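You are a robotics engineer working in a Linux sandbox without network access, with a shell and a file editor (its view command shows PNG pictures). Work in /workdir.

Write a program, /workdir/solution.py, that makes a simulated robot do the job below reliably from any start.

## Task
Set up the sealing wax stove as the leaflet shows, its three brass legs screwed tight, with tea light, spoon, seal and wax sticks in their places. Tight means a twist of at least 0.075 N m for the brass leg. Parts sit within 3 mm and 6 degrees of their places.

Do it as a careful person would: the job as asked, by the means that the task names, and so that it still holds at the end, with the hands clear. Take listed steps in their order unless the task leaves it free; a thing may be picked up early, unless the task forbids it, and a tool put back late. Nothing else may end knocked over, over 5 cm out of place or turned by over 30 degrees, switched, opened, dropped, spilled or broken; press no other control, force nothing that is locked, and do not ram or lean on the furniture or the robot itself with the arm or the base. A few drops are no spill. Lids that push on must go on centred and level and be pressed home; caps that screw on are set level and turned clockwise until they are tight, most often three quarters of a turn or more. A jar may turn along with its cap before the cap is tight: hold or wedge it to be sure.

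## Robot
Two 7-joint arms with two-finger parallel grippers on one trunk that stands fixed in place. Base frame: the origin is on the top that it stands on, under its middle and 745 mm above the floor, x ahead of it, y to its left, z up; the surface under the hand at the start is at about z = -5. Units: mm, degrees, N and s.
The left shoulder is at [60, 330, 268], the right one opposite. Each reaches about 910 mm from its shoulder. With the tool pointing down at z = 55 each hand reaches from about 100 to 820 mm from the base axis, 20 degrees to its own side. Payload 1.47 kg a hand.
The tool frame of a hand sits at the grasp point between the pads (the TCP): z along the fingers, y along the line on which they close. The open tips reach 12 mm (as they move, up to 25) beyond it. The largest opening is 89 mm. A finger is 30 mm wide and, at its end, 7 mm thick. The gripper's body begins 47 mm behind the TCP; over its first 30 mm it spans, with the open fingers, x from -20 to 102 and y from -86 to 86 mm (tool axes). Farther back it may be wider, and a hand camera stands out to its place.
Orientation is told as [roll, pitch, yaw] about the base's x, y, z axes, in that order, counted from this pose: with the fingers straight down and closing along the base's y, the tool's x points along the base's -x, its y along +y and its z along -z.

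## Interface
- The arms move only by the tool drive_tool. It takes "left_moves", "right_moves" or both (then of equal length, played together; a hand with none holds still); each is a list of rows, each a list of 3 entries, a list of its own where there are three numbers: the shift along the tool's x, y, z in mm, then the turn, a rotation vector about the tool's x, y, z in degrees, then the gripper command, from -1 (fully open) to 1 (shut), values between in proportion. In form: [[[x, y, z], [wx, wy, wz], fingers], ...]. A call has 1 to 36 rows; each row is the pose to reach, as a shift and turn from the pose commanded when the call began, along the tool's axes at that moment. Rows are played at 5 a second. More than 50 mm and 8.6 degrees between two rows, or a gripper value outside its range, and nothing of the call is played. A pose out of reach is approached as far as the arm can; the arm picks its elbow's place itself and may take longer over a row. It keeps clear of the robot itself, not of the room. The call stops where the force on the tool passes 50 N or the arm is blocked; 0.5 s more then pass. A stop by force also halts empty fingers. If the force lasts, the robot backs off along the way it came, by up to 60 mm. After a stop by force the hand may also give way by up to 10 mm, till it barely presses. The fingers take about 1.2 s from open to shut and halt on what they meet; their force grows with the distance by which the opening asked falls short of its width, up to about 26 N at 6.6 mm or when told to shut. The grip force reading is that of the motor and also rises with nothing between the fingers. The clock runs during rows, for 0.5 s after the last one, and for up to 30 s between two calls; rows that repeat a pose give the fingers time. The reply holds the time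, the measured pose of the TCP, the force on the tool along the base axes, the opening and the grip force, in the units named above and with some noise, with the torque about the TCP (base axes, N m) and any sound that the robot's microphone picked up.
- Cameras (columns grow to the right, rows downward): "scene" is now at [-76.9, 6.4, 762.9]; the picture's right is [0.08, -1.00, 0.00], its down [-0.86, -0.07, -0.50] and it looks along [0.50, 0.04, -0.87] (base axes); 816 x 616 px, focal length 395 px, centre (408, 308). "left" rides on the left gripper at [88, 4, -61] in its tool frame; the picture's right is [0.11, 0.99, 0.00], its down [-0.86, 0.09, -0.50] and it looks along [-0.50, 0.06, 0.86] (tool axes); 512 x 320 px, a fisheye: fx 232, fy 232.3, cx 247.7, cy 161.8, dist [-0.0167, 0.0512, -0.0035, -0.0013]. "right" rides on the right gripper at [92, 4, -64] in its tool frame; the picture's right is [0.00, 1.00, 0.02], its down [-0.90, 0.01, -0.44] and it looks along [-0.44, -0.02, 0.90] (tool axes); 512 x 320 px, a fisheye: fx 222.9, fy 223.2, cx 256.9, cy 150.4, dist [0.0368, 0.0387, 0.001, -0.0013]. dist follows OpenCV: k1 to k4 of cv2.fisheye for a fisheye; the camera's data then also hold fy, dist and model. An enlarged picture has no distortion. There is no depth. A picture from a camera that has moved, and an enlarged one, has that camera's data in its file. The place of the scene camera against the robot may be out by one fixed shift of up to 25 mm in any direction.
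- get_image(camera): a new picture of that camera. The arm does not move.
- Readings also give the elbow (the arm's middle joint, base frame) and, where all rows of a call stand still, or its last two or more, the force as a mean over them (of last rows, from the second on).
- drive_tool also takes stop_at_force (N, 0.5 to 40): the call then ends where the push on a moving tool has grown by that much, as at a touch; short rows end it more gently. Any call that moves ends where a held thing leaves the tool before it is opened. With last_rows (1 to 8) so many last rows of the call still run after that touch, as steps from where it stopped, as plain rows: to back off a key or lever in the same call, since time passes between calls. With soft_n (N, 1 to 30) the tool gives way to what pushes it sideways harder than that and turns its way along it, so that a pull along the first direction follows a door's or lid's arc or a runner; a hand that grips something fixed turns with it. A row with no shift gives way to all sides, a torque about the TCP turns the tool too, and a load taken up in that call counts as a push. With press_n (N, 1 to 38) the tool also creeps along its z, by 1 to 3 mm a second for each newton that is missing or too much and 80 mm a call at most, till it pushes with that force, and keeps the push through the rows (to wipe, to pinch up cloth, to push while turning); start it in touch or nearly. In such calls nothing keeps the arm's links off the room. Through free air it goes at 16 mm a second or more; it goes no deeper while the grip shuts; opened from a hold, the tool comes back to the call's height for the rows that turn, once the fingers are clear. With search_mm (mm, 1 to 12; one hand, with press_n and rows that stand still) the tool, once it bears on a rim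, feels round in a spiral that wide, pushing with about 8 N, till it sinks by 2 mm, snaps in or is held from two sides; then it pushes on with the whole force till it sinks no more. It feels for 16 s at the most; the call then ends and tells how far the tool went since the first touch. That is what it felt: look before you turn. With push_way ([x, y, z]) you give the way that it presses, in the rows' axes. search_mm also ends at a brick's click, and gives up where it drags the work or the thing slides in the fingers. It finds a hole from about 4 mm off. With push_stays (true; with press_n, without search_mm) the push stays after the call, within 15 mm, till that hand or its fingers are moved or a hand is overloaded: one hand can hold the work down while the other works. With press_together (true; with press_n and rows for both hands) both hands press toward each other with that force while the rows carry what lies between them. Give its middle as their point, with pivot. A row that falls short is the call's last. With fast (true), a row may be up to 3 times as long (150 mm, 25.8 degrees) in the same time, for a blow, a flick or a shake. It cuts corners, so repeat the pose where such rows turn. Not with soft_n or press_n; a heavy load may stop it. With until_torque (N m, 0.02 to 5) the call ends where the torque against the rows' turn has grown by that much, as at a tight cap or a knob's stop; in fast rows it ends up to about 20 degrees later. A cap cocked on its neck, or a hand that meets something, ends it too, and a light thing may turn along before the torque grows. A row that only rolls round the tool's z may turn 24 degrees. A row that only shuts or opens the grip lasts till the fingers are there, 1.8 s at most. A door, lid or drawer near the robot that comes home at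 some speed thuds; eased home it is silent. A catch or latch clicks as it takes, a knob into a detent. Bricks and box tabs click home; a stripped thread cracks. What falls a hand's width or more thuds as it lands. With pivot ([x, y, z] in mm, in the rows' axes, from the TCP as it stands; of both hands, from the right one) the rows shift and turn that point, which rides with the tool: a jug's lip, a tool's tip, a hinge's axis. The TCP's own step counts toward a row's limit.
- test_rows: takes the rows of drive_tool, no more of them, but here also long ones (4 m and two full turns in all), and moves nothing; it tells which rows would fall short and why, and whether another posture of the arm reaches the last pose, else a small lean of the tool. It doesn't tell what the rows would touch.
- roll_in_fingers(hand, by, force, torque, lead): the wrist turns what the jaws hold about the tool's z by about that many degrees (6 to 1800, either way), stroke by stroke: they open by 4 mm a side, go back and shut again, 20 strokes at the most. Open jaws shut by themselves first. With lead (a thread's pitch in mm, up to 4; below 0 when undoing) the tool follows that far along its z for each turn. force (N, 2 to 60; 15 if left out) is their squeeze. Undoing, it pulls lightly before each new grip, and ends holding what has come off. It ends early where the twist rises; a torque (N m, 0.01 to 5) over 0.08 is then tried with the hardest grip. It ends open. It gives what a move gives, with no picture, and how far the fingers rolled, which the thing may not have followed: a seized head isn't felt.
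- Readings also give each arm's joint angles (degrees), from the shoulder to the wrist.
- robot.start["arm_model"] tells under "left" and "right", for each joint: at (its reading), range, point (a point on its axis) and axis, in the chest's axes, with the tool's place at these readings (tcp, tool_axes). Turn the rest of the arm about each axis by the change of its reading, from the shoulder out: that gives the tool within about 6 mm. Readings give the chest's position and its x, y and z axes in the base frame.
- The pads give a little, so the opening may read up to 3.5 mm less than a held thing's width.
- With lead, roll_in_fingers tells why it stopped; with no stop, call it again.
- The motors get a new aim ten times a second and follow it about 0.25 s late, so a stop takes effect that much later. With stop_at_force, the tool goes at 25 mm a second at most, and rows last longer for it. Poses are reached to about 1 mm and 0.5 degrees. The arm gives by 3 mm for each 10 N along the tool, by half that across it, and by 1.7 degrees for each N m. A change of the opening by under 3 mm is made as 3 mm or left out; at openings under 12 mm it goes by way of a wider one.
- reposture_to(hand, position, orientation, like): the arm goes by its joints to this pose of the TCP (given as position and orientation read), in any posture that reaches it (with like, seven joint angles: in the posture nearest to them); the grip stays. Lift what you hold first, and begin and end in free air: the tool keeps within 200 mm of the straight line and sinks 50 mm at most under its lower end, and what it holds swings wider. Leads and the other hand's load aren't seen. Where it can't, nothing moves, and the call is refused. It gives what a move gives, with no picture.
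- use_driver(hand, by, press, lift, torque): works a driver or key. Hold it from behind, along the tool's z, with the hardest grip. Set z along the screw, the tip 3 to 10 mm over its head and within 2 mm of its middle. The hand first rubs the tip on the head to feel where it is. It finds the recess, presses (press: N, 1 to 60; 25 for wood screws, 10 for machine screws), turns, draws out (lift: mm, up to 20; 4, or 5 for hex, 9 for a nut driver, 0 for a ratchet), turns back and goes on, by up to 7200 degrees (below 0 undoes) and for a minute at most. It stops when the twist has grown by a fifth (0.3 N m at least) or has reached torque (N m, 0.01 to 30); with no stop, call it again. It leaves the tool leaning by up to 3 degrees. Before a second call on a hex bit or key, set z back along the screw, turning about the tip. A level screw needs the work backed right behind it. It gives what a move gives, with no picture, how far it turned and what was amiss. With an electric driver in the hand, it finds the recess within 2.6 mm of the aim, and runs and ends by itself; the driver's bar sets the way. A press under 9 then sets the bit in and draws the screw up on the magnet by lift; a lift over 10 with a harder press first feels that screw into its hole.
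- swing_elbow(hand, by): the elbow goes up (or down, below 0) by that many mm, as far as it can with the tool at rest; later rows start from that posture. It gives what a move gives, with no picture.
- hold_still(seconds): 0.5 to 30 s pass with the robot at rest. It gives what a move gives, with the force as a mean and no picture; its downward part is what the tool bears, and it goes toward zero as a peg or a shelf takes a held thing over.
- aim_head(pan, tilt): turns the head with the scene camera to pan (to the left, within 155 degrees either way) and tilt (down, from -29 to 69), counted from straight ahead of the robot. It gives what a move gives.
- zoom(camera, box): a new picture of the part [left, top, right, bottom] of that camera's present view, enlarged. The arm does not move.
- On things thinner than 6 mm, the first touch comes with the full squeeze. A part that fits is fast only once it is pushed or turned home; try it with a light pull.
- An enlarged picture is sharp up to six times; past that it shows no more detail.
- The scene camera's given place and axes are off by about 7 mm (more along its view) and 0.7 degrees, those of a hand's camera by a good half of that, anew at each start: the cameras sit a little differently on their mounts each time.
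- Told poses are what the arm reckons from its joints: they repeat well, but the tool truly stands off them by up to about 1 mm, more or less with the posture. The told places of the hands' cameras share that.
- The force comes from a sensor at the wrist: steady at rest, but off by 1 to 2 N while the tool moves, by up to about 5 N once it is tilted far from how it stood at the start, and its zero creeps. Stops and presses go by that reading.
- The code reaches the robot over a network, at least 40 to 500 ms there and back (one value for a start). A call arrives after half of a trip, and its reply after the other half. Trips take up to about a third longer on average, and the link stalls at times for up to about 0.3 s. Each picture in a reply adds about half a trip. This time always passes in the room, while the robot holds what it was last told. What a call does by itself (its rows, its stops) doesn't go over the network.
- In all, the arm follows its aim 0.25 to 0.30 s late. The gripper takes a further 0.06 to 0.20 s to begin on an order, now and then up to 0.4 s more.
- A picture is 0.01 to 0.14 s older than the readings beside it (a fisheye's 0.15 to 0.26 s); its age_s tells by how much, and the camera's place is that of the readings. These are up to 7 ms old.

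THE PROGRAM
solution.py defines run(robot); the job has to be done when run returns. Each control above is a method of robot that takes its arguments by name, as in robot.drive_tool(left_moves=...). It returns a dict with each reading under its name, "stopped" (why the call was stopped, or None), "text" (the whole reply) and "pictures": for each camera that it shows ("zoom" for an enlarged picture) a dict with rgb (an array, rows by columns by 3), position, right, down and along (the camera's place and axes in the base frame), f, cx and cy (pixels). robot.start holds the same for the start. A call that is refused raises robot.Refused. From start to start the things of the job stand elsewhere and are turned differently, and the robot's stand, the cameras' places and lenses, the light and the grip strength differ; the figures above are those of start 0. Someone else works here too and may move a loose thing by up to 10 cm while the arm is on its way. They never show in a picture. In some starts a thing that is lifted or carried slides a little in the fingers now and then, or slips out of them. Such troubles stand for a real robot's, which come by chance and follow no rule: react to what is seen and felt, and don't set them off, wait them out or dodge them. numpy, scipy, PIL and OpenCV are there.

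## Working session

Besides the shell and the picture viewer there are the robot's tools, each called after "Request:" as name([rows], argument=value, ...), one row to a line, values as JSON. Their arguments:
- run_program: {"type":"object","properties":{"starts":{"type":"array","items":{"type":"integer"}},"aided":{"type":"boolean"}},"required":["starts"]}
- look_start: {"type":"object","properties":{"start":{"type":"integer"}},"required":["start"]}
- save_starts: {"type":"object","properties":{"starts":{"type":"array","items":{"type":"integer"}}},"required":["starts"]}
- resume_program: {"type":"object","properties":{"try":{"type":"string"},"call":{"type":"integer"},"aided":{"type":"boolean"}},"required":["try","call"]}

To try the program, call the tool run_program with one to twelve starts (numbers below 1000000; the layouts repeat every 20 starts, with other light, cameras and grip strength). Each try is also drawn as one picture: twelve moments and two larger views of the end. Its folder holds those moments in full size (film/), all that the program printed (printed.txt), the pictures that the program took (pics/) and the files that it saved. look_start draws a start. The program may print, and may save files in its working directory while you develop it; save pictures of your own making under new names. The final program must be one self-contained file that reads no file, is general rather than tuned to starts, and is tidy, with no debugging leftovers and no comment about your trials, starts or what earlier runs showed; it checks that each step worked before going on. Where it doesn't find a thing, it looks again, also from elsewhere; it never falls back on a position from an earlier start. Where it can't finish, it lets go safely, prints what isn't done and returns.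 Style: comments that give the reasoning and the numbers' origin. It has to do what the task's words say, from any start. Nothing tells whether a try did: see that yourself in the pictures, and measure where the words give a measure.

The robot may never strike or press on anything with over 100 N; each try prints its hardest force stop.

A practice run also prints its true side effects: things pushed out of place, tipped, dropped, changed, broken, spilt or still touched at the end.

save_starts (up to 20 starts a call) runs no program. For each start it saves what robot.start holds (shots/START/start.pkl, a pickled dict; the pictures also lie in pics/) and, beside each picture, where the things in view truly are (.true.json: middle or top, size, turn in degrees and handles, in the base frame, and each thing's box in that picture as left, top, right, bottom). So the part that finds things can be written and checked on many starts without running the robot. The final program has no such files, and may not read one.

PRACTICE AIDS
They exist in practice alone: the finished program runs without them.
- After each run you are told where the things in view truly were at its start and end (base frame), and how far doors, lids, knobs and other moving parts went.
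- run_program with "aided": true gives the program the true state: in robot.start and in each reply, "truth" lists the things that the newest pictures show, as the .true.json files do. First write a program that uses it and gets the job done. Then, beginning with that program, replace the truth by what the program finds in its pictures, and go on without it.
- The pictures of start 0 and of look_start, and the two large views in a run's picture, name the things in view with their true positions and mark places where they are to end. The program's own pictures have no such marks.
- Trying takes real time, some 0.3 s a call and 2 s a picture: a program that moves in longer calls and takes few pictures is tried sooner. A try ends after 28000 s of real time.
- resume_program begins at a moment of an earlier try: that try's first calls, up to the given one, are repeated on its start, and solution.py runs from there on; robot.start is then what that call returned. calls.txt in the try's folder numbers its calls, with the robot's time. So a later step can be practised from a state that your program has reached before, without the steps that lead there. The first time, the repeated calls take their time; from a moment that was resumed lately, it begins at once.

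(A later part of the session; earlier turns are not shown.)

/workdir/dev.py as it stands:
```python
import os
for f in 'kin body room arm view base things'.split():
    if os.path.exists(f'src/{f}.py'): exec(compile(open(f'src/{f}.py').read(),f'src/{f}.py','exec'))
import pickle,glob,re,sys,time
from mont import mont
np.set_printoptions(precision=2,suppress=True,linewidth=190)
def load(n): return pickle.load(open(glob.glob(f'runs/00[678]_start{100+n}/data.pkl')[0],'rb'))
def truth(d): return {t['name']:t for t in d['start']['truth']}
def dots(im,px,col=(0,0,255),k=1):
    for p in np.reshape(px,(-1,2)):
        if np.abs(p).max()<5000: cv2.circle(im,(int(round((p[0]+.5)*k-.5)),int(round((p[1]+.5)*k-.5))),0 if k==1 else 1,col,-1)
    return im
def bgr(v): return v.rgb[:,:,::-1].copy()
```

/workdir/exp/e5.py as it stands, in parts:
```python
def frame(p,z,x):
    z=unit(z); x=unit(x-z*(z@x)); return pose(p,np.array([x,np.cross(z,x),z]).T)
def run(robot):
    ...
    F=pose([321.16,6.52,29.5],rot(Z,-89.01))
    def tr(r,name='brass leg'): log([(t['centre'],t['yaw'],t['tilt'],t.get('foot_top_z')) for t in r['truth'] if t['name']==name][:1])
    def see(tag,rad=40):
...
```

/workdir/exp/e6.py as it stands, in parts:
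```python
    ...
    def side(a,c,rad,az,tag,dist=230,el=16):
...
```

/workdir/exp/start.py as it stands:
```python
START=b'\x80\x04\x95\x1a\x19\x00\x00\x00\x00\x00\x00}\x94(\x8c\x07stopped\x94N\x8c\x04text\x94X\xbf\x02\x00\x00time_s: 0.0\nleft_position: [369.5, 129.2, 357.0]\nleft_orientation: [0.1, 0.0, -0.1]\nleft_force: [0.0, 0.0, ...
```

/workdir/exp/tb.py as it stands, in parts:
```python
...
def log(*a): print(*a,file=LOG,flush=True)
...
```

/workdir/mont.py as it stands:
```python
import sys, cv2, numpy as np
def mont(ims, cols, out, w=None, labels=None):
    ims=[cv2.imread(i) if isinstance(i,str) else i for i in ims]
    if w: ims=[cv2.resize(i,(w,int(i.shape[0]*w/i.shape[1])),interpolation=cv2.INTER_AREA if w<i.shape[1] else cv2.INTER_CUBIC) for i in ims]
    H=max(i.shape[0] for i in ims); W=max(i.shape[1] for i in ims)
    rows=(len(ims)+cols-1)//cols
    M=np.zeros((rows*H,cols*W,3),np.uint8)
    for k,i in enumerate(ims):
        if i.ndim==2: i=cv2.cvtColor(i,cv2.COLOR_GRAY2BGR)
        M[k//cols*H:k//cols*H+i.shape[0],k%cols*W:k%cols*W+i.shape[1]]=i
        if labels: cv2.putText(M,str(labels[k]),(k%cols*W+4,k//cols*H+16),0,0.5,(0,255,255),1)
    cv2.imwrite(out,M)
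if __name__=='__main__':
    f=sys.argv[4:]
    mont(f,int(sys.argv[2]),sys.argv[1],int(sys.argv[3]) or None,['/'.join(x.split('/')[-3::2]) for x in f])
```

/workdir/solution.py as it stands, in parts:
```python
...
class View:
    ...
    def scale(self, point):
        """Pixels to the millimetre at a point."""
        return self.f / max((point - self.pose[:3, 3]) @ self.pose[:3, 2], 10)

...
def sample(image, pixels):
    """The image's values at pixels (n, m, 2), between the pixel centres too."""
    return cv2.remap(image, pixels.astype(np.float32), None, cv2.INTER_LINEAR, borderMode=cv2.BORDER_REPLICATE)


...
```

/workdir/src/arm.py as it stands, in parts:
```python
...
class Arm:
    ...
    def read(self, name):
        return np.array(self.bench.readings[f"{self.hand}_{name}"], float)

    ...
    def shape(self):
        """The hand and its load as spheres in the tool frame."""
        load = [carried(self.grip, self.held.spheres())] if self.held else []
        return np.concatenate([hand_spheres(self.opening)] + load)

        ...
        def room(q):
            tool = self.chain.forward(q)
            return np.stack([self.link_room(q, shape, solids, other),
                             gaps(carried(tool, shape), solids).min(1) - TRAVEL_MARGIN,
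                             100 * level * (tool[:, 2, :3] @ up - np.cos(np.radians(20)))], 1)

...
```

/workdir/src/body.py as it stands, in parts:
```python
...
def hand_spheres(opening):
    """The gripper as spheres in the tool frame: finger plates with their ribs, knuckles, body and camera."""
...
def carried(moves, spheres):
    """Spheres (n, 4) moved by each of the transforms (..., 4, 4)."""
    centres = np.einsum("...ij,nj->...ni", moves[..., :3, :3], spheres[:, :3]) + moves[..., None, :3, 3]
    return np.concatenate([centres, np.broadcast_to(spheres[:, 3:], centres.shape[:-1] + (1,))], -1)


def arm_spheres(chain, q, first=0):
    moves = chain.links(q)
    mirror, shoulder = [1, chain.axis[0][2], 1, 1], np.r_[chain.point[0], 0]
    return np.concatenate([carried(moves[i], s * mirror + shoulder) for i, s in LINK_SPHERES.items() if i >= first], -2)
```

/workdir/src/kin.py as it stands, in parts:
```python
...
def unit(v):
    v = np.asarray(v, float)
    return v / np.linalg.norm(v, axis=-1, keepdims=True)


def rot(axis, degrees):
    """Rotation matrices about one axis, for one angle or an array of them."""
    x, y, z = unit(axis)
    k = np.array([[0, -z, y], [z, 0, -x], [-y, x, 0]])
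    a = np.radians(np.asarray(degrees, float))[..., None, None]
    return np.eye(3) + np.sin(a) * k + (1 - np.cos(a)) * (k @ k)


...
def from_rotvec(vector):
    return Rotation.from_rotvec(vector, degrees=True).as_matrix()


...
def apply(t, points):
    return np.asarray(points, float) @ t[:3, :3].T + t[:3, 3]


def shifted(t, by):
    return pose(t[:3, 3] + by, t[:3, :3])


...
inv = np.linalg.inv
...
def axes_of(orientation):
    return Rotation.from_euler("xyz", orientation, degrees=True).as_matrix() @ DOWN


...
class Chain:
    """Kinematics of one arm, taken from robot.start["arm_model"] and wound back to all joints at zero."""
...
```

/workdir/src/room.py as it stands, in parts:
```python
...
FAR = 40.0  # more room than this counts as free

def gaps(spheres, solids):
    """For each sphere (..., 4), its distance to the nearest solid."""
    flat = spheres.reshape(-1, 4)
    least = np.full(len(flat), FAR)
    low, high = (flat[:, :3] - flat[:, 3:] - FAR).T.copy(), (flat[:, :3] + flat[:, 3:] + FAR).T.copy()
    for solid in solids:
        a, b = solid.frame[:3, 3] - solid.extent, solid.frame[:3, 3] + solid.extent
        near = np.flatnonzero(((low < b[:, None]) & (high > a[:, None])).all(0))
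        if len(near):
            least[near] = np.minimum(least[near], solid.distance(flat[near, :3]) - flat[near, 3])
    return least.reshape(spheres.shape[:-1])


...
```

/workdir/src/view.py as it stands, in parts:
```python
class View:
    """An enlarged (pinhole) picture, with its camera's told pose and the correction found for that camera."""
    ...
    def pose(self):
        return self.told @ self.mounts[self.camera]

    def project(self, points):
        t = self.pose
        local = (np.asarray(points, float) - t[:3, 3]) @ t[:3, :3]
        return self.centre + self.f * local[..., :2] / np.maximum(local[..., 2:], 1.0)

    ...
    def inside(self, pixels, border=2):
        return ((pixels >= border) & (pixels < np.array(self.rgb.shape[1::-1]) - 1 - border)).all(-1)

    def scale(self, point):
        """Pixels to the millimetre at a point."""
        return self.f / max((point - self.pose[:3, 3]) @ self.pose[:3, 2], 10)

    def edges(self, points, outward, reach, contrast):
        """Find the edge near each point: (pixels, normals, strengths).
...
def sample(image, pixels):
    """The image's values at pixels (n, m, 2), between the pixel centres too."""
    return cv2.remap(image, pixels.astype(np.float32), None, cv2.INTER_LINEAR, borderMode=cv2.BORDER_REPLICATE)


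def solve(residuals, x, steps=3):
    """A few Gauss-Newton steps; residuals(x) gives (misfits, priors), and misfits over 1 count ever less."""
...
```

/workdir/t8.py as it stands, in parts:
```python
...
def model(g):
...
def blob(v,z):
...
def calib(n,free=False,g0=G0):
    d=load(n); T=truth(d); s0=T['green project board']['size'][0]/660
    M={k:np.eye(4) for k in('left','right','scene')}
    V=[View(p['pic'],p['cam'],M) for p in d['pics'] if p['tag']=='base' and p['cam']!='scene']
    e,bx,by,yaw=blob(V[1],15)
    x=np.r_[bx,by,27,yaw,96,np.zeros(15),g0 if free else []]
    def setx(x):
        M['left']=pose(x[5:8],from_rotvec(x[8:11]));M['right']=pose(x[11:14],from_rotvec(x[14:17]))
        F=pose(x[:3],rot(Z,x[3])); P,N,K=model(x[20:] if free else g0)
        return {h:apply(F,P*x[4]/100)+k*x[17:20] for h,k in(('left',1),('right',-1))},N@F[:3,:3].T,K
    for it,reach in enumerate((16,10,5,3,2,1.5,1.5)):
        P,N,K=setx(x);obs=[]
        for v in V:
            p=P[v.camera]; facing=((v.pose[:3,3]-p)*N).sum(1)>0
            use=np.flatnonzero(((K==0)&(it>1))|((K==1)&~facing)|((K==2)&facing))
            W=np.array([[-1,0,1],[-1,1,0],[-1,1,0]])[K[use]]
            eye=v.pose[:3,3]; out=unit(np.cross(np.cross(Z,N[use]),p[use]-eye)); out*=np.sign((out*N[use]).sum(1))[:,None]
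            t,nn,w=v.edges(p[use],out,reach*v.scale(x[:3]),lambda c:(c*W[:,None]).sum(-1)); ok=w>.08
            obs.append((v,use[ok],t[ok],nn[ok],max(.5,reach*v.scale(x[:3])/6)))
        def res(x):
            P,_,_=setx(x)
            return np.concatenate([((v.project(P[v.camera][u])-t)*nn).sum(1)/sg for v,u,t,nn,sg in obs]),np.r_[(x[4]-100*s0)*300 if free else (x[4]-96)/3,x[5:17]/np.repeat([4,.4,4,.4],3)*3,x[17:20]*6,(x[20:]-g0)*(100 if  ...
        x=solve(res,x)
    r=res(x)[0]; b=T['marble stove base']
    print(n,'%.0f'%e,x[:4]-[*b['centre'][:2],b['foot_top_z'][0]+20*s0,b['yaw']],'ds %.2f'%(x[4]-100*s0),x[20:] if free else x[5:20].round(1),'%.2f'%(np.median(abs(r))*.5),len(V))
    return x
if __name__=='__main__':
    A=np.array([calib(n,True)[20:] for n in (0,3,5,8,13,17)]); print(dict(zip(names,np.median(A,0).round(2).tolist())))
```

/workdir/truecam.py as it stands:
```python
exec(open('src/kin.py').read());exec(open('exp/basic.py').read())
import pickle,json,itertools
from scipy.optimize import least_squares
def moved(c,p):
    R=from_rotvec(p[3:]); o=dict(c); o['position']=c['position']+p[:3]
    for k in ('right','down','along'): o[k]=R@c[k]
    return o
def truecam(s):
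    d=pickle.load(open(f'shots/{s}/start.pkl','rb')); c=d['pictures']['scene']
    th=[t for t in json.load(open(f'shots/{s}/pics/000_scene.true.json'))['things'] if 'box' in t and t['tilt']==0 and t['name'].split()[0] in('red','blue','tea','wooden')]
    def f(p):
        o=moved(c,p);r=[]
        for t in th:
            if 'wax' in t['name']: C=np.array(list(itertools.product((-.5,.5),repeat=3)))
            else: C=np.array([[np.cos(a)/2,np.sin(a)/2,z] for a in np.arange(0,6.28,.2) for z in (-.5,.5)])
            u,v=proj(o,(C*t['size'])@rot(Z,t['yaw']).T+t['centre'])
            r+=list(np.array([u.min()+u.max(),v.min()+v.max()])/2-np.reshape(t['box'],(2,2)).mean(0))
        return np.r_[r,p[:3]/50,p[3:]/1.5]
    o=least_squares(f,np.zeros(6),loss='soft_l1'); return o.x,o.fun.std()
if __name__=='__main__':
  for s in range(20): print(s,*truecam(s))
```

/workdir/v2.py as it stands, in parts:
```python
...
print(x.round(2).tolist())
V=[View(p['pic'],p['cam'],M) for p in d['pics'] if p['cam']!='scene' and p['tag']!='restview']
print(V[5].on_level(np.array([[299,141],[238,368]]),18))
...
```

View /workdir/pics/m.png

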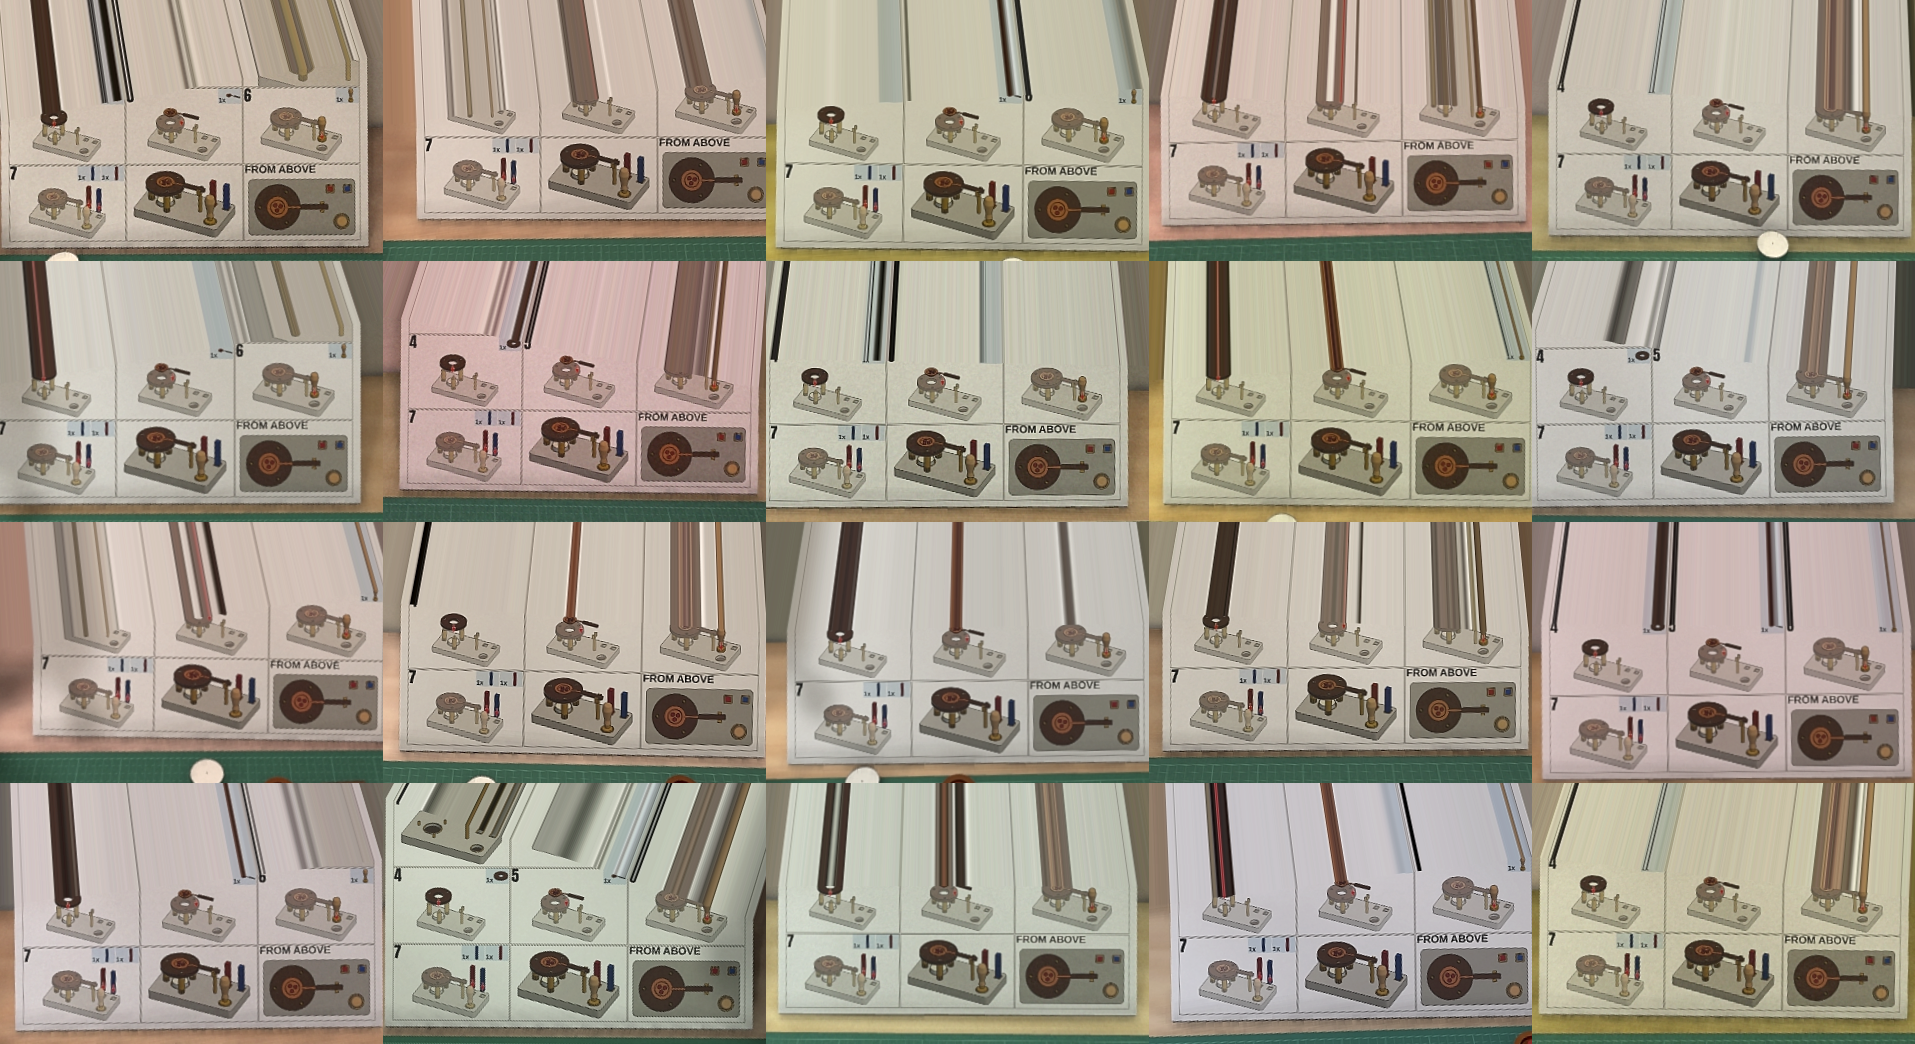

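```bash
cd /workdir && cat > v6.py <<'E'
# cache calibrations (z from truth in place of the touch) incl. scene camera
src=open('t8.py').read().split("if __name__")[0].replace('+20*s0','+22*s0').replace("np.r_[(x[4]-100*s0)*300","np.r_[(x[2]-z0)*50,(x[4]-100*s0)*300").replace("    M={k","    z0=np.mean([T['marble stove base']['foot_top_z'][0],T['marble stove base']['foot_top_z'][1]-85.3*s0,T['marble stove base']['centre'][2]-42.65*s0,T['green project board']['foot_top_z'][0]+12*s0])+22*s0\n    M={k").replace("    print(n,","    (n,")
exec(src)
G=np.array([105,55,22,-48,22.25,78,-28,15.55,56,90,36,8.4,0])
C={}
for n in range(20):
    x=calib(n,g0=G); d=load(n); s=x[4]/100; F=pose(x[:3],rot(Z,x[3]))
    M={'left':pose(x[5:8],from_rotvec(x[8:11])),'right':pose(x[11:14],from_rotvec(x[14:17])),'scene':np.eye(4)}
    V=[View(p['pic'],'scene',M) for p in d['pics'] if p['cam']=='scene']
    P,N,K=model(G)
    for R in rot(Z,[0,90,180,270]):
        P=np.r_[P,np.linspace([1,-.9,0],[1,.9,0],30)@R.T*[330,160,1]+[0,20,-22]];N=np.r_[N,np.tile(R@X,(30,1))];K=np.r_[K,[3]*30]
    P=apply(F,P*s);N=N@F[:3,:3].T
    e,bx,by,yaw=blob(V[0],x[2]); y=np.r_[V[0].told[:3,:3].T@[x[0]-bx,x[1]-by,0],0,0,0]
    def sety(y): M['scene']=pose(y[:3],from_rotvec(y[3:]))
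    for it,reach in enumerate((20,10,5,3,2,1.5)):
        sety(y);obs=[]
        for v in (V[0],V[7]):
            facing=((v.pose[:3,3]-P)*N).sum(1)>0
            use=np.flatnonzero(((K==0)&(it>1)&(v is V[7]))|((K==1)&~facing)|((K==2)&facing)|(K==3))
            W=np.array([[-1,0,1],[-1,1,0],[-1,1,0],[1,-1,0]])[K[use]]
            eye=v.pose[:3,3]; out=unit(np.cross(np.cross(Z,N[use]),P[use]-eye)); out*=np.sign((out*N[use]).sum(1))[:,None]
            t,nn,w=v.edges(P[use],out,reach*v.scale(x[:3]),lambda c:(c*W[:,None]).sum(-1)); ok=w>.08
            obs.append((v,use[ok],t[ok],nn[ok],max(.5,reach*v.scale(x[:3])/6)))
        def res(y):
            sety(y); return np.concatenate([((v.project(P[u])-t)*nn).sum(1)/sg for v,u,t,nn,sg in obs]),y/np.repeat([15,.7],3)*3
        y=solve(res,y)
    W={}
    pts=apply(F,np.array([[a,b,0] for a in (-95,-70,-10,10,25) for b in (-45,-30,30,45)])*s)
    ch=[]
    for p in d['pics']:
        if p['tag']=='base':
            v=View(p['pic'],p['cam'],M); c=sample(v.log,v.project(pts)[None])[0]; W.setdefault(p['cam'],[]).append(c); ch.append(np.median(c-c[:,1:2],0)[[0,2]])
    W={k:np.median(c-c[:,1:2],0)+np.percentile(c[:,1],80) for k,c in W.items() for c in [np.concatenate(c)]}
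    print(n,y.round(1),'%.2f'%np.median(abs(res(y)[0])),np.ravel(ch[:4]),[int(np.exp(w[1])) for w in W.values()])
    C[n]=dict(F=F,s=s,M=M,W=W)
pickle.dump(C,open('calib.pkl','wb'))
E
python v6.py
```

```text
0 [15.4  2.3 -3.7  0.3 -0.4 -0. ] 0.20 [ 0.07 -0.06  0.08 -0.1   0.08 -0.09  0.08 -0.09] [178, 118, 180]
1 [-17.1  13.1   9.8  -0.4  -0.8  -0.1] 0.19 [ 0.08 -0.05  0.13 -0.08  0.1  -0.06  0.13 -0.09] [169, 160, 179]
2 [-4.5  0.8 17.1  0.6  0.1 -0.5] 0.20 [ 0.02 -0.09  0.06 -0.16  0.03 -0.1   0.06 -0.14] [174, 145, 155]
3 [-5.2 22.7  5.2  0.1  0.1  0.3] 0.22 [ 0.08 -0.05  0.08 -0.05  0.07 -0.02  0.08 -0.03] [164, 146, 183]
4 [ -1.  -15.4   7.8   0.2  -0.4  -0.3] 0.30 [ 0.02 -0.09 -0.   -0.04 -0.01 -0.04 -0.01 -0.04] [180, 152, 162]
5 [11.4  3.2  7.8  0.   0.3  0.5] 0.30 [ 0.02 -0.03  0.06 -0.07  0.02 -0.02  0.04 -0.06] [171, 161, 172]
6 [ -8.4  22.1 -12.    0.3   0.5   0.1] 0.26 [ 0.14 -0.01  0.08  0.02  0.07  0.03  0.07  0.03] [170, 169, 170]
7 [11.3  6.6 -0.   0.5  0.2  0.1] 0.18 [ 0.   -0.07  0.   -0.1  -0.02 -0.06 -0.   -0.09] [169, 150, 172]
8 [-8.4 -3.1 19.8  0.2 -0.  -0.4] 0.21 [ 0.01 -0.12  0.04 -0.13  0.03 -0.13  0.04 -0.13] [158, 167, 173]
9 [19.5 -1.6 -2.4  0.  -0.5  0.6] 0.24 [ 0.   -0.03  0.03 -0.04  0.03 -0.04  0.03 -0.04] [172, 149, 172]
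10 [-21.2  16.3 -11.1  -0.6  -0.4  -0.7] 0.29 [ 0.07 -0.04  0.13 -0.1   0.1  -0.05  0.13 -0.1 ] [174, 169, 170]
11 [-6.2 -3.4  7.8 -0.2  0.  -0.8] 0.14 [ 0.04 -0.05  0.08 -0.08  0.07 -0.07  0.07 -0.08] [162, 163, 120]
12 [-16.4  12.1  -2.4   0.6   0.1   0.2] 0.27 [ 0.01 -0.02  0.08 -0.09  0.06 -0.06  0.08 -0.08] [162, 152, 150]
13 [-11.8  14.2   6.1  -0.1   0.5  -0. ] 0.21 [ 0.03 -0.05  0.02 -0.05  0.02 -0.04  0.02 -0.05] [167, 174, 167]
14 [  2.1 -16.1   5.9   0.4  -0.4   0. ] 0.31 [ 0.1  -0.01  0.05 -0.01  0.03  0.01  0.04 -0.02] [162, 168, 163]
15 [-10.5  -4.2   1.7   0.    0.1   0.2] 0.25 [ 0.04 -0.    0.1  -0.08  0.07 -0.01  0.11 -0.07] [161, 144, 147]
16 [12.1 -4.1  5.5  0.2 -0.4 -0.4] 0.19 [-0.04 -0.06 -0.01 -0.08 -0.02 -0.07 -0.02 -0.08] [181, 155, 167]
17 [ 11.3  14.1 -14.5  -0.1  -0.5  -0.6] 0.30 [-0.03 -0.05  0.01 -0.11 -0.03 -0.06  0.01 -0.11] [176, 172, 146]
18 [-16.   -8.8  23.6   0.4   0.    0.6] 0.13 [ 0.    0.02 -0.01 -0.04 -0.03  0.02 -0.   -0.03] [196, 161, 181]
19 [-3.6  1.5  7.7 -0.3  0.3 -0.6] 0.21 [ 0.02 -0.14  0.05 -0.15  0.04 -0.14  0.05 -0.15] [190, 206, 176]
```

```bash
cd /workdir && cat > v7.py <<'E'
from dev import *
C=pickle.load(open('calib.pkl','rb')); rng=np.random.default_rng(0); D={}
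for n in range(20):
    d=load(n); c=C[n]; s=c['s']
    for p in d['pics']:
        if p['tag'] in('wide','restview'): continue
        v=View(p['pic'],p['cam'],c['M'])
        def add(k,P):
            px=v.project(P); px=px[v.inside(px)]
            if len(px): D.setdefault(k,[]).append(sample(v.log,px[None])[0]-c['W'][p['cam']])
        def ball(r,m=30): return unit(rng.normal(size=(m,3)))*r
        def circ(r,z,m=30): return rot(Z,rng.uniform(0,360,m))@[r,0,z]
        for t in d['start']['truth']:
            if p['tag'] not in('tile',t['name']): continue
            o=np.array(t['centre']); k=t['name'][:3]
            if k=='bra': add('brass',o+ball(5.5,12))
            if k in('red','blu'): add(k,o+ball(4)+Z*rng.uniform(-15,33,(30,1)))
            if k=='tea': add('tea',o+circ(13,7))
            if k=='woo': add('ring',o+circ(25,5))
            if k=='sea' and t['tilt']<10: add('seal',o+ball(9)+Z*22)
            if k=='mel':
                u=rot(Z,t['yaw'])@X; add('copper',o-39.5*s*u+circ(17.5*s,1)); add('handle',o+35*u+ball(3)+Z*(6 if t['tilt']<4 else 1))
        if p['tag']=='tile':
            add('mat',apply(c['F'],rng.uniform([-300,-100,-22],[-110,30,-22],(15,3)))); add('table',apply(c['F'],rng.uniform([-120,-200,-34],[120,-150,-34],(30,3))))
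        if p['tag']=='base': add('marble',apply(c['F'],rng.uniform([-20,-45,0],[20,45,0],(15,3))))
        if p['tag']=='brass leg': add('table',apply(c['F'],rng.uniform([-300,-170,-34],[120,-150,-34],(30,3))))
col=dict(mat=(0,160,0),table=(160,160,160),marble=(255,255,255),brass=(0,230,255),red=(0,0,255),blu=(255,80,0),tea=(255,255,0),ring=(255,0,255),seal=(130,255,130),copper=(0,128,255),handle=(255,150,150))
im=np.zeros((800,1700,3),'u1')
for i,(k,cc) in enumerate(col.items()):
    a=np.concatenate(D[k]); f=np.c_[a[:,0]-a[:,1],a[:,2]-a[:,1],a.max(1)]
    print(k.ljust(7),len(a),*[np.percentile(f[:,j],[5,25,50,75,95]) for j in range(3)])
    for r,b,l in f[rng.permutation(len(f))[:1500]]:
        cv2.circle(im,(int(330+r*300),int(250-b*250)),1,cc,-1); cv2.circle(im,(int(1400+b*250),int(100-l*200)),1,cc,-1)
    cv2.putText(im,k,(5,500+20*i),0,.6,cc)
cv2.imwrite('pics/m.png',cv2.resize(im,None,fx=.75,fy=.75,interpolation=cv2.INTER_AREA))
E
python v7.py
```

```text
mat     582 [-0.52 -0.48 -0.44 -0.42 -0.01] [-0.23 -0.17 -0.14 -0.11 -0.09] [-1.02 -0.83 -0.77 -0.72 -0.62]
table   1196 [0.05 0.08 0.12 0.14 0.21] [-0.5  -0.24 -0.18 -0.12 -0.06] [-0.96 -0.22 -0.07  0.03  0.17]
marble  2100 [-0.03 -0.01 -0.    0.    0.04] [-0.05 -0.    0.    0.01  0.03] [-0.98 -0.46 -0.16 -0.01  0.07]
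brass   2624 [-0.04  0.2   0.24  0.29  0.35] [-1.62 -1.28 -1.12 -0.96 -0.16] [-1.21 -0.97 -0.8  -0.55  0.12]
red     2243 [0.13 0.68 0.88 1.02 1.2 ] [-0.47 -0.26 -0.16 -0.07  0.1 ] [-1.3  -1.1  -0.88 -0.76 -0.4 ]
blu     2229 [-0.65 -0.46 -0.33 -0.15 -0.02] [-0.08  0.3   0.42  0.5   0.61] [-1.53 -1.31 -0.91 -0.8  -0.47]
tea     2000 [-0.03  0.    0.01  0.02  0.04] [-0.12 -0.06 -0.04 -0.04 -0.02] [-0.86 -0.46 -0.08  0.07  0.15]
ring    1815 [0.09 0.18 0.23 0.27 0.3 ] [-0.29 -0.22 -0.16 -0.1  -0.03] [-1.57 -1.24 -1.02 -0.86 -0.69]
seal    1846 [0.17 0.22 0.24 0.27 0.31] [-0.56 -0.43 -0.37 -0.32 -0.24] [-1.21 -0.93 -0.56 -0.32 -0.09]
copper  2065 [-0.33  0.44  0.49  0.54  0.97] [-0.87 -0.63 -0.53 -0.44 -0.13] [-1.5  -1.06 -0.89 -0.69  0.28]
handle  2067 [-0.38  0.18  0.24  0.27  0.31] [-0.31 -0.24 -0.18 -0.13 -0.06] [-1.45 -1.1  -0.92 -0.79 -0.57]
```

View /workdir/pics/m.png

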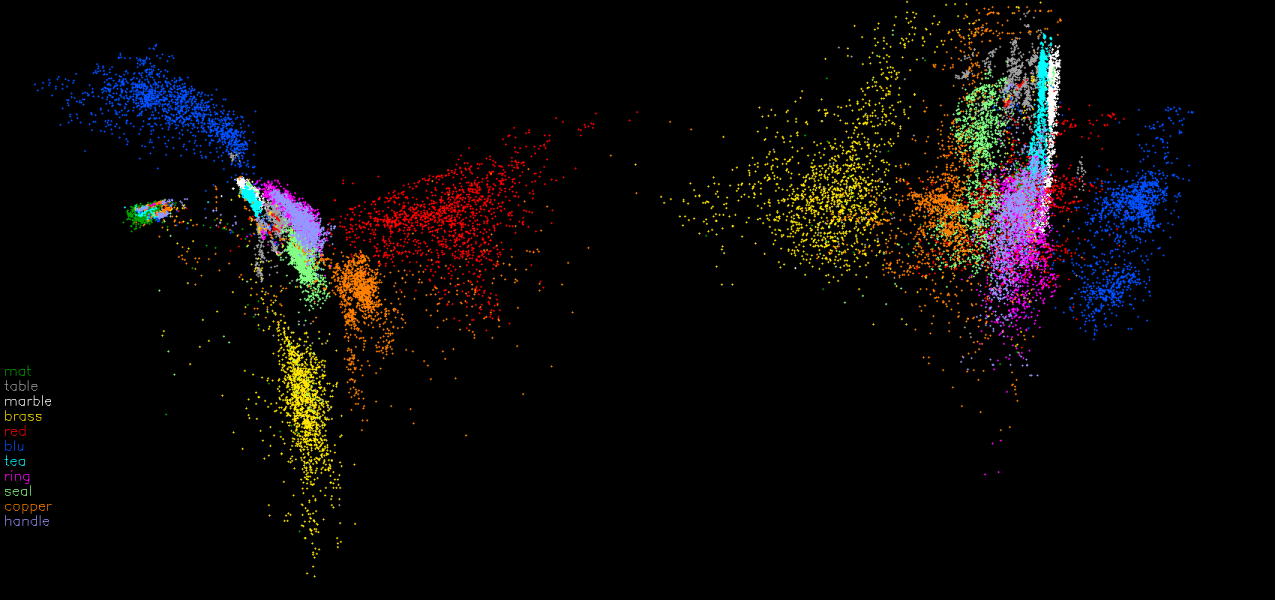

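```bash
cd /workdir && mkdir -p old && cp src/view.py old/view.py && mv t?.py v?.py truecam.py old/ && cat > src/view.py <<'E'


# A colour is (log red/green, log blue/green, log lightness), counted from the marble's white. Each material spans a
# range of these, in light and in the hand's shadow; brass also mirrors the green mat.
MATERIALS = {
    "brass": [(-0.35, 0.42), (-3.0, -0.7), (-3.0, 1.0)],
    "copper": [(0.38, 0.62), (-1.1, -0.35), (-2.2, 0.5)],
    "red wax": [(0.55, 2.0), (-0.5, 0.2), (-2.2, 0.2)],
    "blue wax": [(-0.9, 0.0), (0.17, 1.2), (-2.2, 0.2)],
    "white": [(-0.07, 0.07), (-0.16, 0.08), (-1.2, 0.6)],
    "dark wood": [(0.11, 0.36), (-0.36, 0.0), (-2.2, -0.6)],
    "light wood": [(0.17, 0.34), (-0.6, -0.22), (-1.6, 0.0)],
    "mat": [(-0.8, -0.22), (-0.4, 0.05), (-2.5, -0.3)],
    "any": [(-9, 9), (-9, 9), (-9, 9)],
}
MATERIALS = {name: np.array(ranges, np.float32) for name, ranges in MATERIALS.items()}


def likeness(colours, material):
    """1 for colours within the material's range, falling off softly outside it."""
    beyond = np.maximum(np.maximum(material[..., 0] - colours, colours - material[..., 1]), 0)
    return np.exp(-(beyond**2) @ np.float32([0.08, 0.13, 0.25]) ** -2)


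def edginess(inner, outer, material):
    """From 0 to 1, how much two colours look like the inside and the outside of an edge of that material."""
    step = np.sqrt((inner - outer) ** 2 @ np.float32([1, 1, 0.3]))
    return step / (step + 0.15) * (0.2 + 0.8 * likeness(inner, material)) * (1 - 0.55 * likeness(outer, material))


class Camera:
    """What is found out about a camera: how it truly sits against its told pose, and what white looks like to it."""

    def __init__(self, name, picture):
        self.name, self.lens = name, picture
        self.mount = np.eye(4)
        self.white = np.full(3, np.log(170))

    def box(self, told, centre, radius):
        """The box in the plain picture that holds a ball, with the camera at the told pose."""
        middle = apply(inv(told @ self.mount), centre)
        local = middle + radius * rot(middle, np.arange(0, 360, 30)) @ unit(np.cross(middle, Y))
        flat = local[:, :2] / np.maximum(local[:, 2:], 1.0)
        if self.lens.get("model") == "fisheye":
            tangent = np.linalg.norm(flat, axis=1, keepdims=True)
            angle = np.arctan(tangent)
            flat = flat / tangent * angle * np.polyval(np.r_[self.lens["dist"][::-1], 1], angle**2)
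        pixels = flat * self.lens["f"] + [self.lens["cx"], self.lens["cy"]]
        size = np.array(self.lens["rgb"].shape[1::-1])
        low, high = np.clip(pixels.min(0), 0, size - 30), np.clip(pixels.max(0), 30, size)
        return [int(v) for v in np.r_[low, np.maximum(high, low + 30)]]


class View:
    """A picture without distortion, with its camera's told pose and the spheres of the arms that may hide things."""

    def __init__(self, picture, camera, arms=np.zeros((0, 4))):
        self.rgb, self.camera, self.arms = picture["rgb"], camera, arms
        self.f, self.centre = picture["f"], np.array([picture["cx"], picture["cy"]]) - 0.5
        self.told = camera_pose(picture)
        self.plain = cv2.GaussianBlur(self.rgb.astype(np.float32), (0, 0), 0.8) + 6  # the offset quiets dark grain
        self.balance()

    def balance(self):
        """Logarithms make a colour's ratios the same in light and in shadow."""
        r, g, b = cv2.split(np.log(self.plain) - self.camera.white.astype(np.float32))
        self.colours = cv2.merge([r - g, b - g, np.maximum(np.maximum(r, g), b)])

    @property
    def pose(self):
        return self.told @ self.camera.mount

    @property
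    def eye(self):
        return self.pose[:3, 3]

    def project(self, points):
        t = self.pose
        local = (np.asarray(points, float) - t[:3, 3]) @ t[:3, :3]
        return self.centre + self.f * local[..., :2] / np.maximum(local[..., 2:], 1.0)

    def on_level(self, pixels, height):
        flat = (np.asarray(pixels, float) - self.centre) / self.f
        rays = np.concatenate([flat, np.ones_like(flat[..., :1])], -1) @ self.pose[:3, :3].T
        return self.eye + rays * (height - self.eye[2]) / np.minimum(rays[..., 2:], -1e-3)

    def inside(self, pixels, border=2):
        return ((pixels >= border) & (pixels < np.array(self.rgb.shape[1::-1]) - 1 - border)).all(-1)

    def scale(self, point):
        """Pixels to the millimetre at a point."""
        return self.f / max((point - self.eye) @ self.pose[:3, 2], 10)

    def sees(self, points, solids=()):
        """Which points lie in the picture with no arm and none of the solids in front of them."""
        rays, centres = points - self.eye, self.arms[:, :3] - self.eye
        ahead = unit(rays) @ centres.T
        along = np.clip(ahead, 0, np.linalg.norm(rays, axis=1)[:, None])
        covered = (centres**2).sum(1) - 2 * along * ahead + along**2 < self.arms[:, 3] ** 2
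        covered &= np.linalg.norm(centres, axis=1) > self.arms[:, 3] + 20  # not by the camera's own housing
        steps = np.r_[2:30:2, 30:130:5, 130:600:20]
        probes = points[:, None] - unit(rays)[:, None] * steps[steps < np.linalg.norm(rays[0])][:, None]
        clear = gaps(np.concatenate([probes, 0 * probes[..., :1]], -1), solids, 1.0) > 0
        return self.inside(self.project(points), 4) & ~covered.any(1) & clear.all(1)

    def edges(self, pixels, inward, materials, reach):
        """The best edge within reach of each pixel, along its normal: (pixels, edginess).

        The materials pick the edge. The plain colours then place it, as logarithms would shift a blurred edge
        toward its darker side.
        """
        def across(image, half):
            return sample(image, pixels[:, None] + inward[:, None] * np.linspace(-half, half, 4 * half + 1)[:, None])

        reach = int(np.clip(reach, 2, 90))
        offsets = np.linspace(-reach, reach, 4 * reach + 1)
        colours = across(self.colours, reach + 2)
        values = edginess(colours[:, 8:], colours[:, :-8], materials[:, None])
        best = (values * (1 - 0.4 * (offsets / reach) ** 2)).argmax(1)
        pixels = pixels + inward * offsets[best, None]
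        plain = across(self.plain, 4)
        profile = np.einsum("nmc,nc->nm", plain, plain[:, -4:].mean(1) - plain[:, :4].mean(1))
        rise = np.maximum(profile[:, 2:] - profile[:, :-2], 1e-3) ** 3
        pixels = pixels + inward * (rise @ np.linspace(-3.5, 3.5, 15) / rise.sum(1))[:, None]
        return pixels, values[np.arange(len(best)), best]


def sample(image, pixels):
    """The image's values at pixels (n, m, 2), between the pixel centres too."""
    return cv2.remap(image, pixels.astype(np.float32), None, cv2.INTER_LINEAR, borderMode=cv2.BORDER_REPLICATE)


def camera_pose(picture):
    axes = np.array([picture["right"], picture["down"], picture["along"]]).T
    return pose(picture["position"], Rotation.from_matrix(axes).as_matrix())


def outline(thing, view, at, count):
    """The edges that the view would show of a thing at a pose: (its own points, inward normals, materials).

    They are the border of its convex pieces taken together, and the whole border of each mark on it.
    """
    figures = []
    for material, points in thing.pieces + thing.marks:
        pixels = view.project(apply(at, points))
        k = cv2.convexHull(pixels.astype(np.float32), returnPoints=False)[:, 0]
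        k = np.r_[k, k[0]]
        sides = np.diff(pixels[k], axis=0) + 1e-9
        way = np.r_[0, np.cumsum(np.linalg.norm(sides, axis=1))]
        figures.append((material, points[k], pixels[k[:-1]], unit(sides) @ [[0, 1], [-1, 0]], way))
    spacing = sum(figure[4][-1] for figure in figures) / count
    found = []
    for i, (material, points, _, inward, way) in enumerate(figures):
        stops = np.arange(spacing / 2, way[-1], spacing)
        points = np.stack([np.interp(stops, way, column) for column in points.T], 1)
        pixels, keep = view.project(apply(at, points)), np.ones(len(stops), bool)
        for j, (_, _, corners, normals, _) in enumerate(figures[:len(thing.pieces)]):
            if j != i < len(thing.pieces):
                keep &= (pixels @ normals.T - (corners * normals).sum(1)).min(1) < -1
        found.append((points[keep], inward[np.searchsorted(way, stops[keep]) - 1],
                      np.tile(MATERIALS[material], (keep.sum(), 1, 1))))
    return [np.concatenate(column) for column in zip(*found)]


def rate(thing, view, at, shifts, slack, solids=None):
    """How well the thing's edges show, give or take slack mm, at a pose moved by each of the shifts.

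    Given solids, edges that they or the arms hide are left out.
    """
    points, inward, materials = outline(thing, view, at, 70)
    points = apply(at, points)
    seen = np.ones(len(points), bool) if solids is None else view.sees(points, solids)
    pixels = view.project(points + np.reshape(shifts, (-1, 1, 3)))
    step = inward * max(slack * view.scale(points[0]), 2.0)
    values = edginess(sample(view.colours, pixels + step), sample(view.colours, pixels - step), materials)
    return (values * view.inside(pixels)) @ seen / max(seen.sum(), 0.35 * len(seen))


def align(arrange, spread, reaches, solids=()):
    """Find the numbers x, about spread from zero, for which the edges of things best meet those in the pictures.

    arrange(x) gives a list of (thing, view, pose). Each round looks for edges within the next reach (mm) and takes
    a few Gauss-Newton steps in which stray edges count ever less.
    """
    x, spread = np.zeros(len(spread)), np.array(spread, float)
    for reach in reaches:
        sightings = []
        for thing, view, at in arrange(x):
            points, inward, materials = outline(thing, view, at, thing.detail)
            world = apply(at, points)
            scale = view.scale(world.mean(0))
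            pixels, values = view.edges(view.project(world), inward, materials, reach * scale)
            weights = np.sqrt(np.clip(2 * values - 0.16, 0, 1) * view.sees(world, solids))
            sightings.append((points, pixels, inward / max(0.6, reach * scale / 5), weights))
        trust = np.concatenate([sighting[3] for sighting in sightings])

        def misfits(numbers):
            return np.concatenate([((view.project(apply(at, points)) - pixels) * inward).sum(1) for
                                   (_, view, at), (points, pixels, inward, _) in zip(arrange(numbers), sightings)])

        slope = np.array([misfits(x + nudge) - misfits(x - nudge) for nudge in np.eye(len(x)) * 0.005]).T * 100
        for _ in range(4):
            now = misfits(x)
            weights = 0.4 * trust / np.sqrt(1 + now**2)  # neighbouring edge points err together, hence the 0.4
            x = x - np.linalg.lstsq(np.r_[slope * weights[:, None], np.diag(1 / spread)],
                                    np.r_[now * weights, x / spread], rcond=None)[0]
    arrange(x)
    return x


def fit(thing, views, at, spread, solids=(), reaches=(4, 2.5, 1.5, 1), axes=np.eye(3)):
    """The thing's pose near at; spread tells how far it may shift along and turn about the axes."""
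    def moved(x):
        middle = apply(at, thing.middle)
        return pose(middle + axes @ x[:3], from_rotvec(axes @ x[3:])) @ shifted(at, -middle)

    return moved(align(lambda x: [(thing, view, moved(x)) for view in views], spread, reaches, solids))
E
python - <<'E'
import re
p='/workdir/src/room.py'; s=open(p).read()
s=s.replace('def gaps(spheres, solids):\n    """For each sphere (..., 4), its distance to the nearest solid."""','def gaps(spheres, solids, far=FAR):\n    """For each sphere (..., 4), its distance to the nearest solid, or far at most."""')
s=s.replace("least = np.full(len(flat), FAR)","least = np.full(len(flat), far)").replace("flat[:, 3:] - FAR)","flat[:, 3:] - far)").replace("flat[:, 3:] + FAR)","flat[:, 3:] + far)")
s=s.replace("""    for solid in solids:
        a, b = solid.frame[:3, 3] - solid.extent, solid.frame[:3, 3] + solid.extent
""","""    lowest, highest = low.min(1), high.max(1)
    for solid in solids:
        a, b = solid.frame[:3, 3] - solid.extent, solid.frame[:3, 3] + solid.extent
        if (lowest > b).any() or (highest < a).any():
            continue
""")
open(p,'w').write(s)
E
cat > dev.py <<'E'
import os
for f in 'kin body room arm view parts bench job'.split():
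    if os.path.exists(f'src/{f}.py'): exec(compile(open(f'src/{f}.py').read(),f'src/{f}.py','exec'))
import pickle,glob,re,sys,time
from mont import mont
np.set_printoptions(precision=2,suppress=True,linewidth=190)
def load(n): return pickle.load(open(glob.glob(f'runs/00[678]_start{100+n}/data.pkl')[0],'rb'))
def truth(d): return {t['name']:t for t in d['start']['truth']}
def dots(im,px,col=(0,0,255),k=1,r=None):
    for p in np.reshape(px,(-1,2)):
        if np.abs(p).max()<5000: cv2.circle(im,(int(round((p[0]+.5)*k-.5)),int(round((p[1]+.5)*k-.5))),(0 if k==1 else 1) if r is None else r,col,-1)
    return im
def bgr(v): return (255*(v.rgb[:,:,::-1]/255)**.7).astype('u1').copy()
CAL=pickle.load(open('calib.pkl','rb'))
def views(n,d=None):
    d=d or load(n); c=CAL[n]; cams={k:Camera(k,d['start']['pictures'][k]) for k in c['M']}
    for k in cams: cams[k].mount=c['M'][k]; cams[k].white=c['W'][k]
    ch={h:Chain(d['start'],h) for h in('left','right')}; V=[]
    for p in d['pics']:
        r=p['readings']
        sp=np.concatenate([np.r_[arm_spheres(ch[h],np.array(r[h+'_joint angles'])),carried(pose(r[h+'_position'],axes_of(r[h+'_orientation'])),hand_spheres(r[h+'_grip_width']))] for h in ch])
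        v=View(p['pic'],cams[p['cam']],sp); v.tag=p['tag']; v.cam=p['cam']; v.truth=p['truth']; V.append(v)
    return d,c,V
E
cat > v1.py <<'E'
from dev import *
ims=[]
for n in (13,5,6):
    d,c,V=views(n); s=c['s']; B=c['F']@pose([0,20*s,-22*s]); row=[]
    for xr,yr,vs in (((130,330),(-150,-40),5),((130,330),(-20,90),6),((-270,-110),(-150,-40),1)):
        k=3; a,b=np.meshgrid(np.arange(*xr,1/k),np.arange(yr[1],yr[0],-1/k)); v=V[vs]
        im=sample(bgr(v),v.project(apply(B,s*np.stack([a,b,0*a+14],-1))))
        for x in range(-340,340,20):
            for y in range(-200,200,20): cv2.circle(im,((x-xr[0])*k,(yr[1]-y)*k),1,(255,0,255),-1)
            cv2.putText(im,str(x),((x-xr[0])*k-10,10),0,.35,(255,255,255)); cv2.putText(im,str(x),(0,(yr[1]-x)*k+4),0,.35,(255,255,255))
        row.append(im[:330])
    ims.append(np.hstack(row))
mont(ims,1,'pics/m.png')
E
python v1.py
```

```text
(no output)
```

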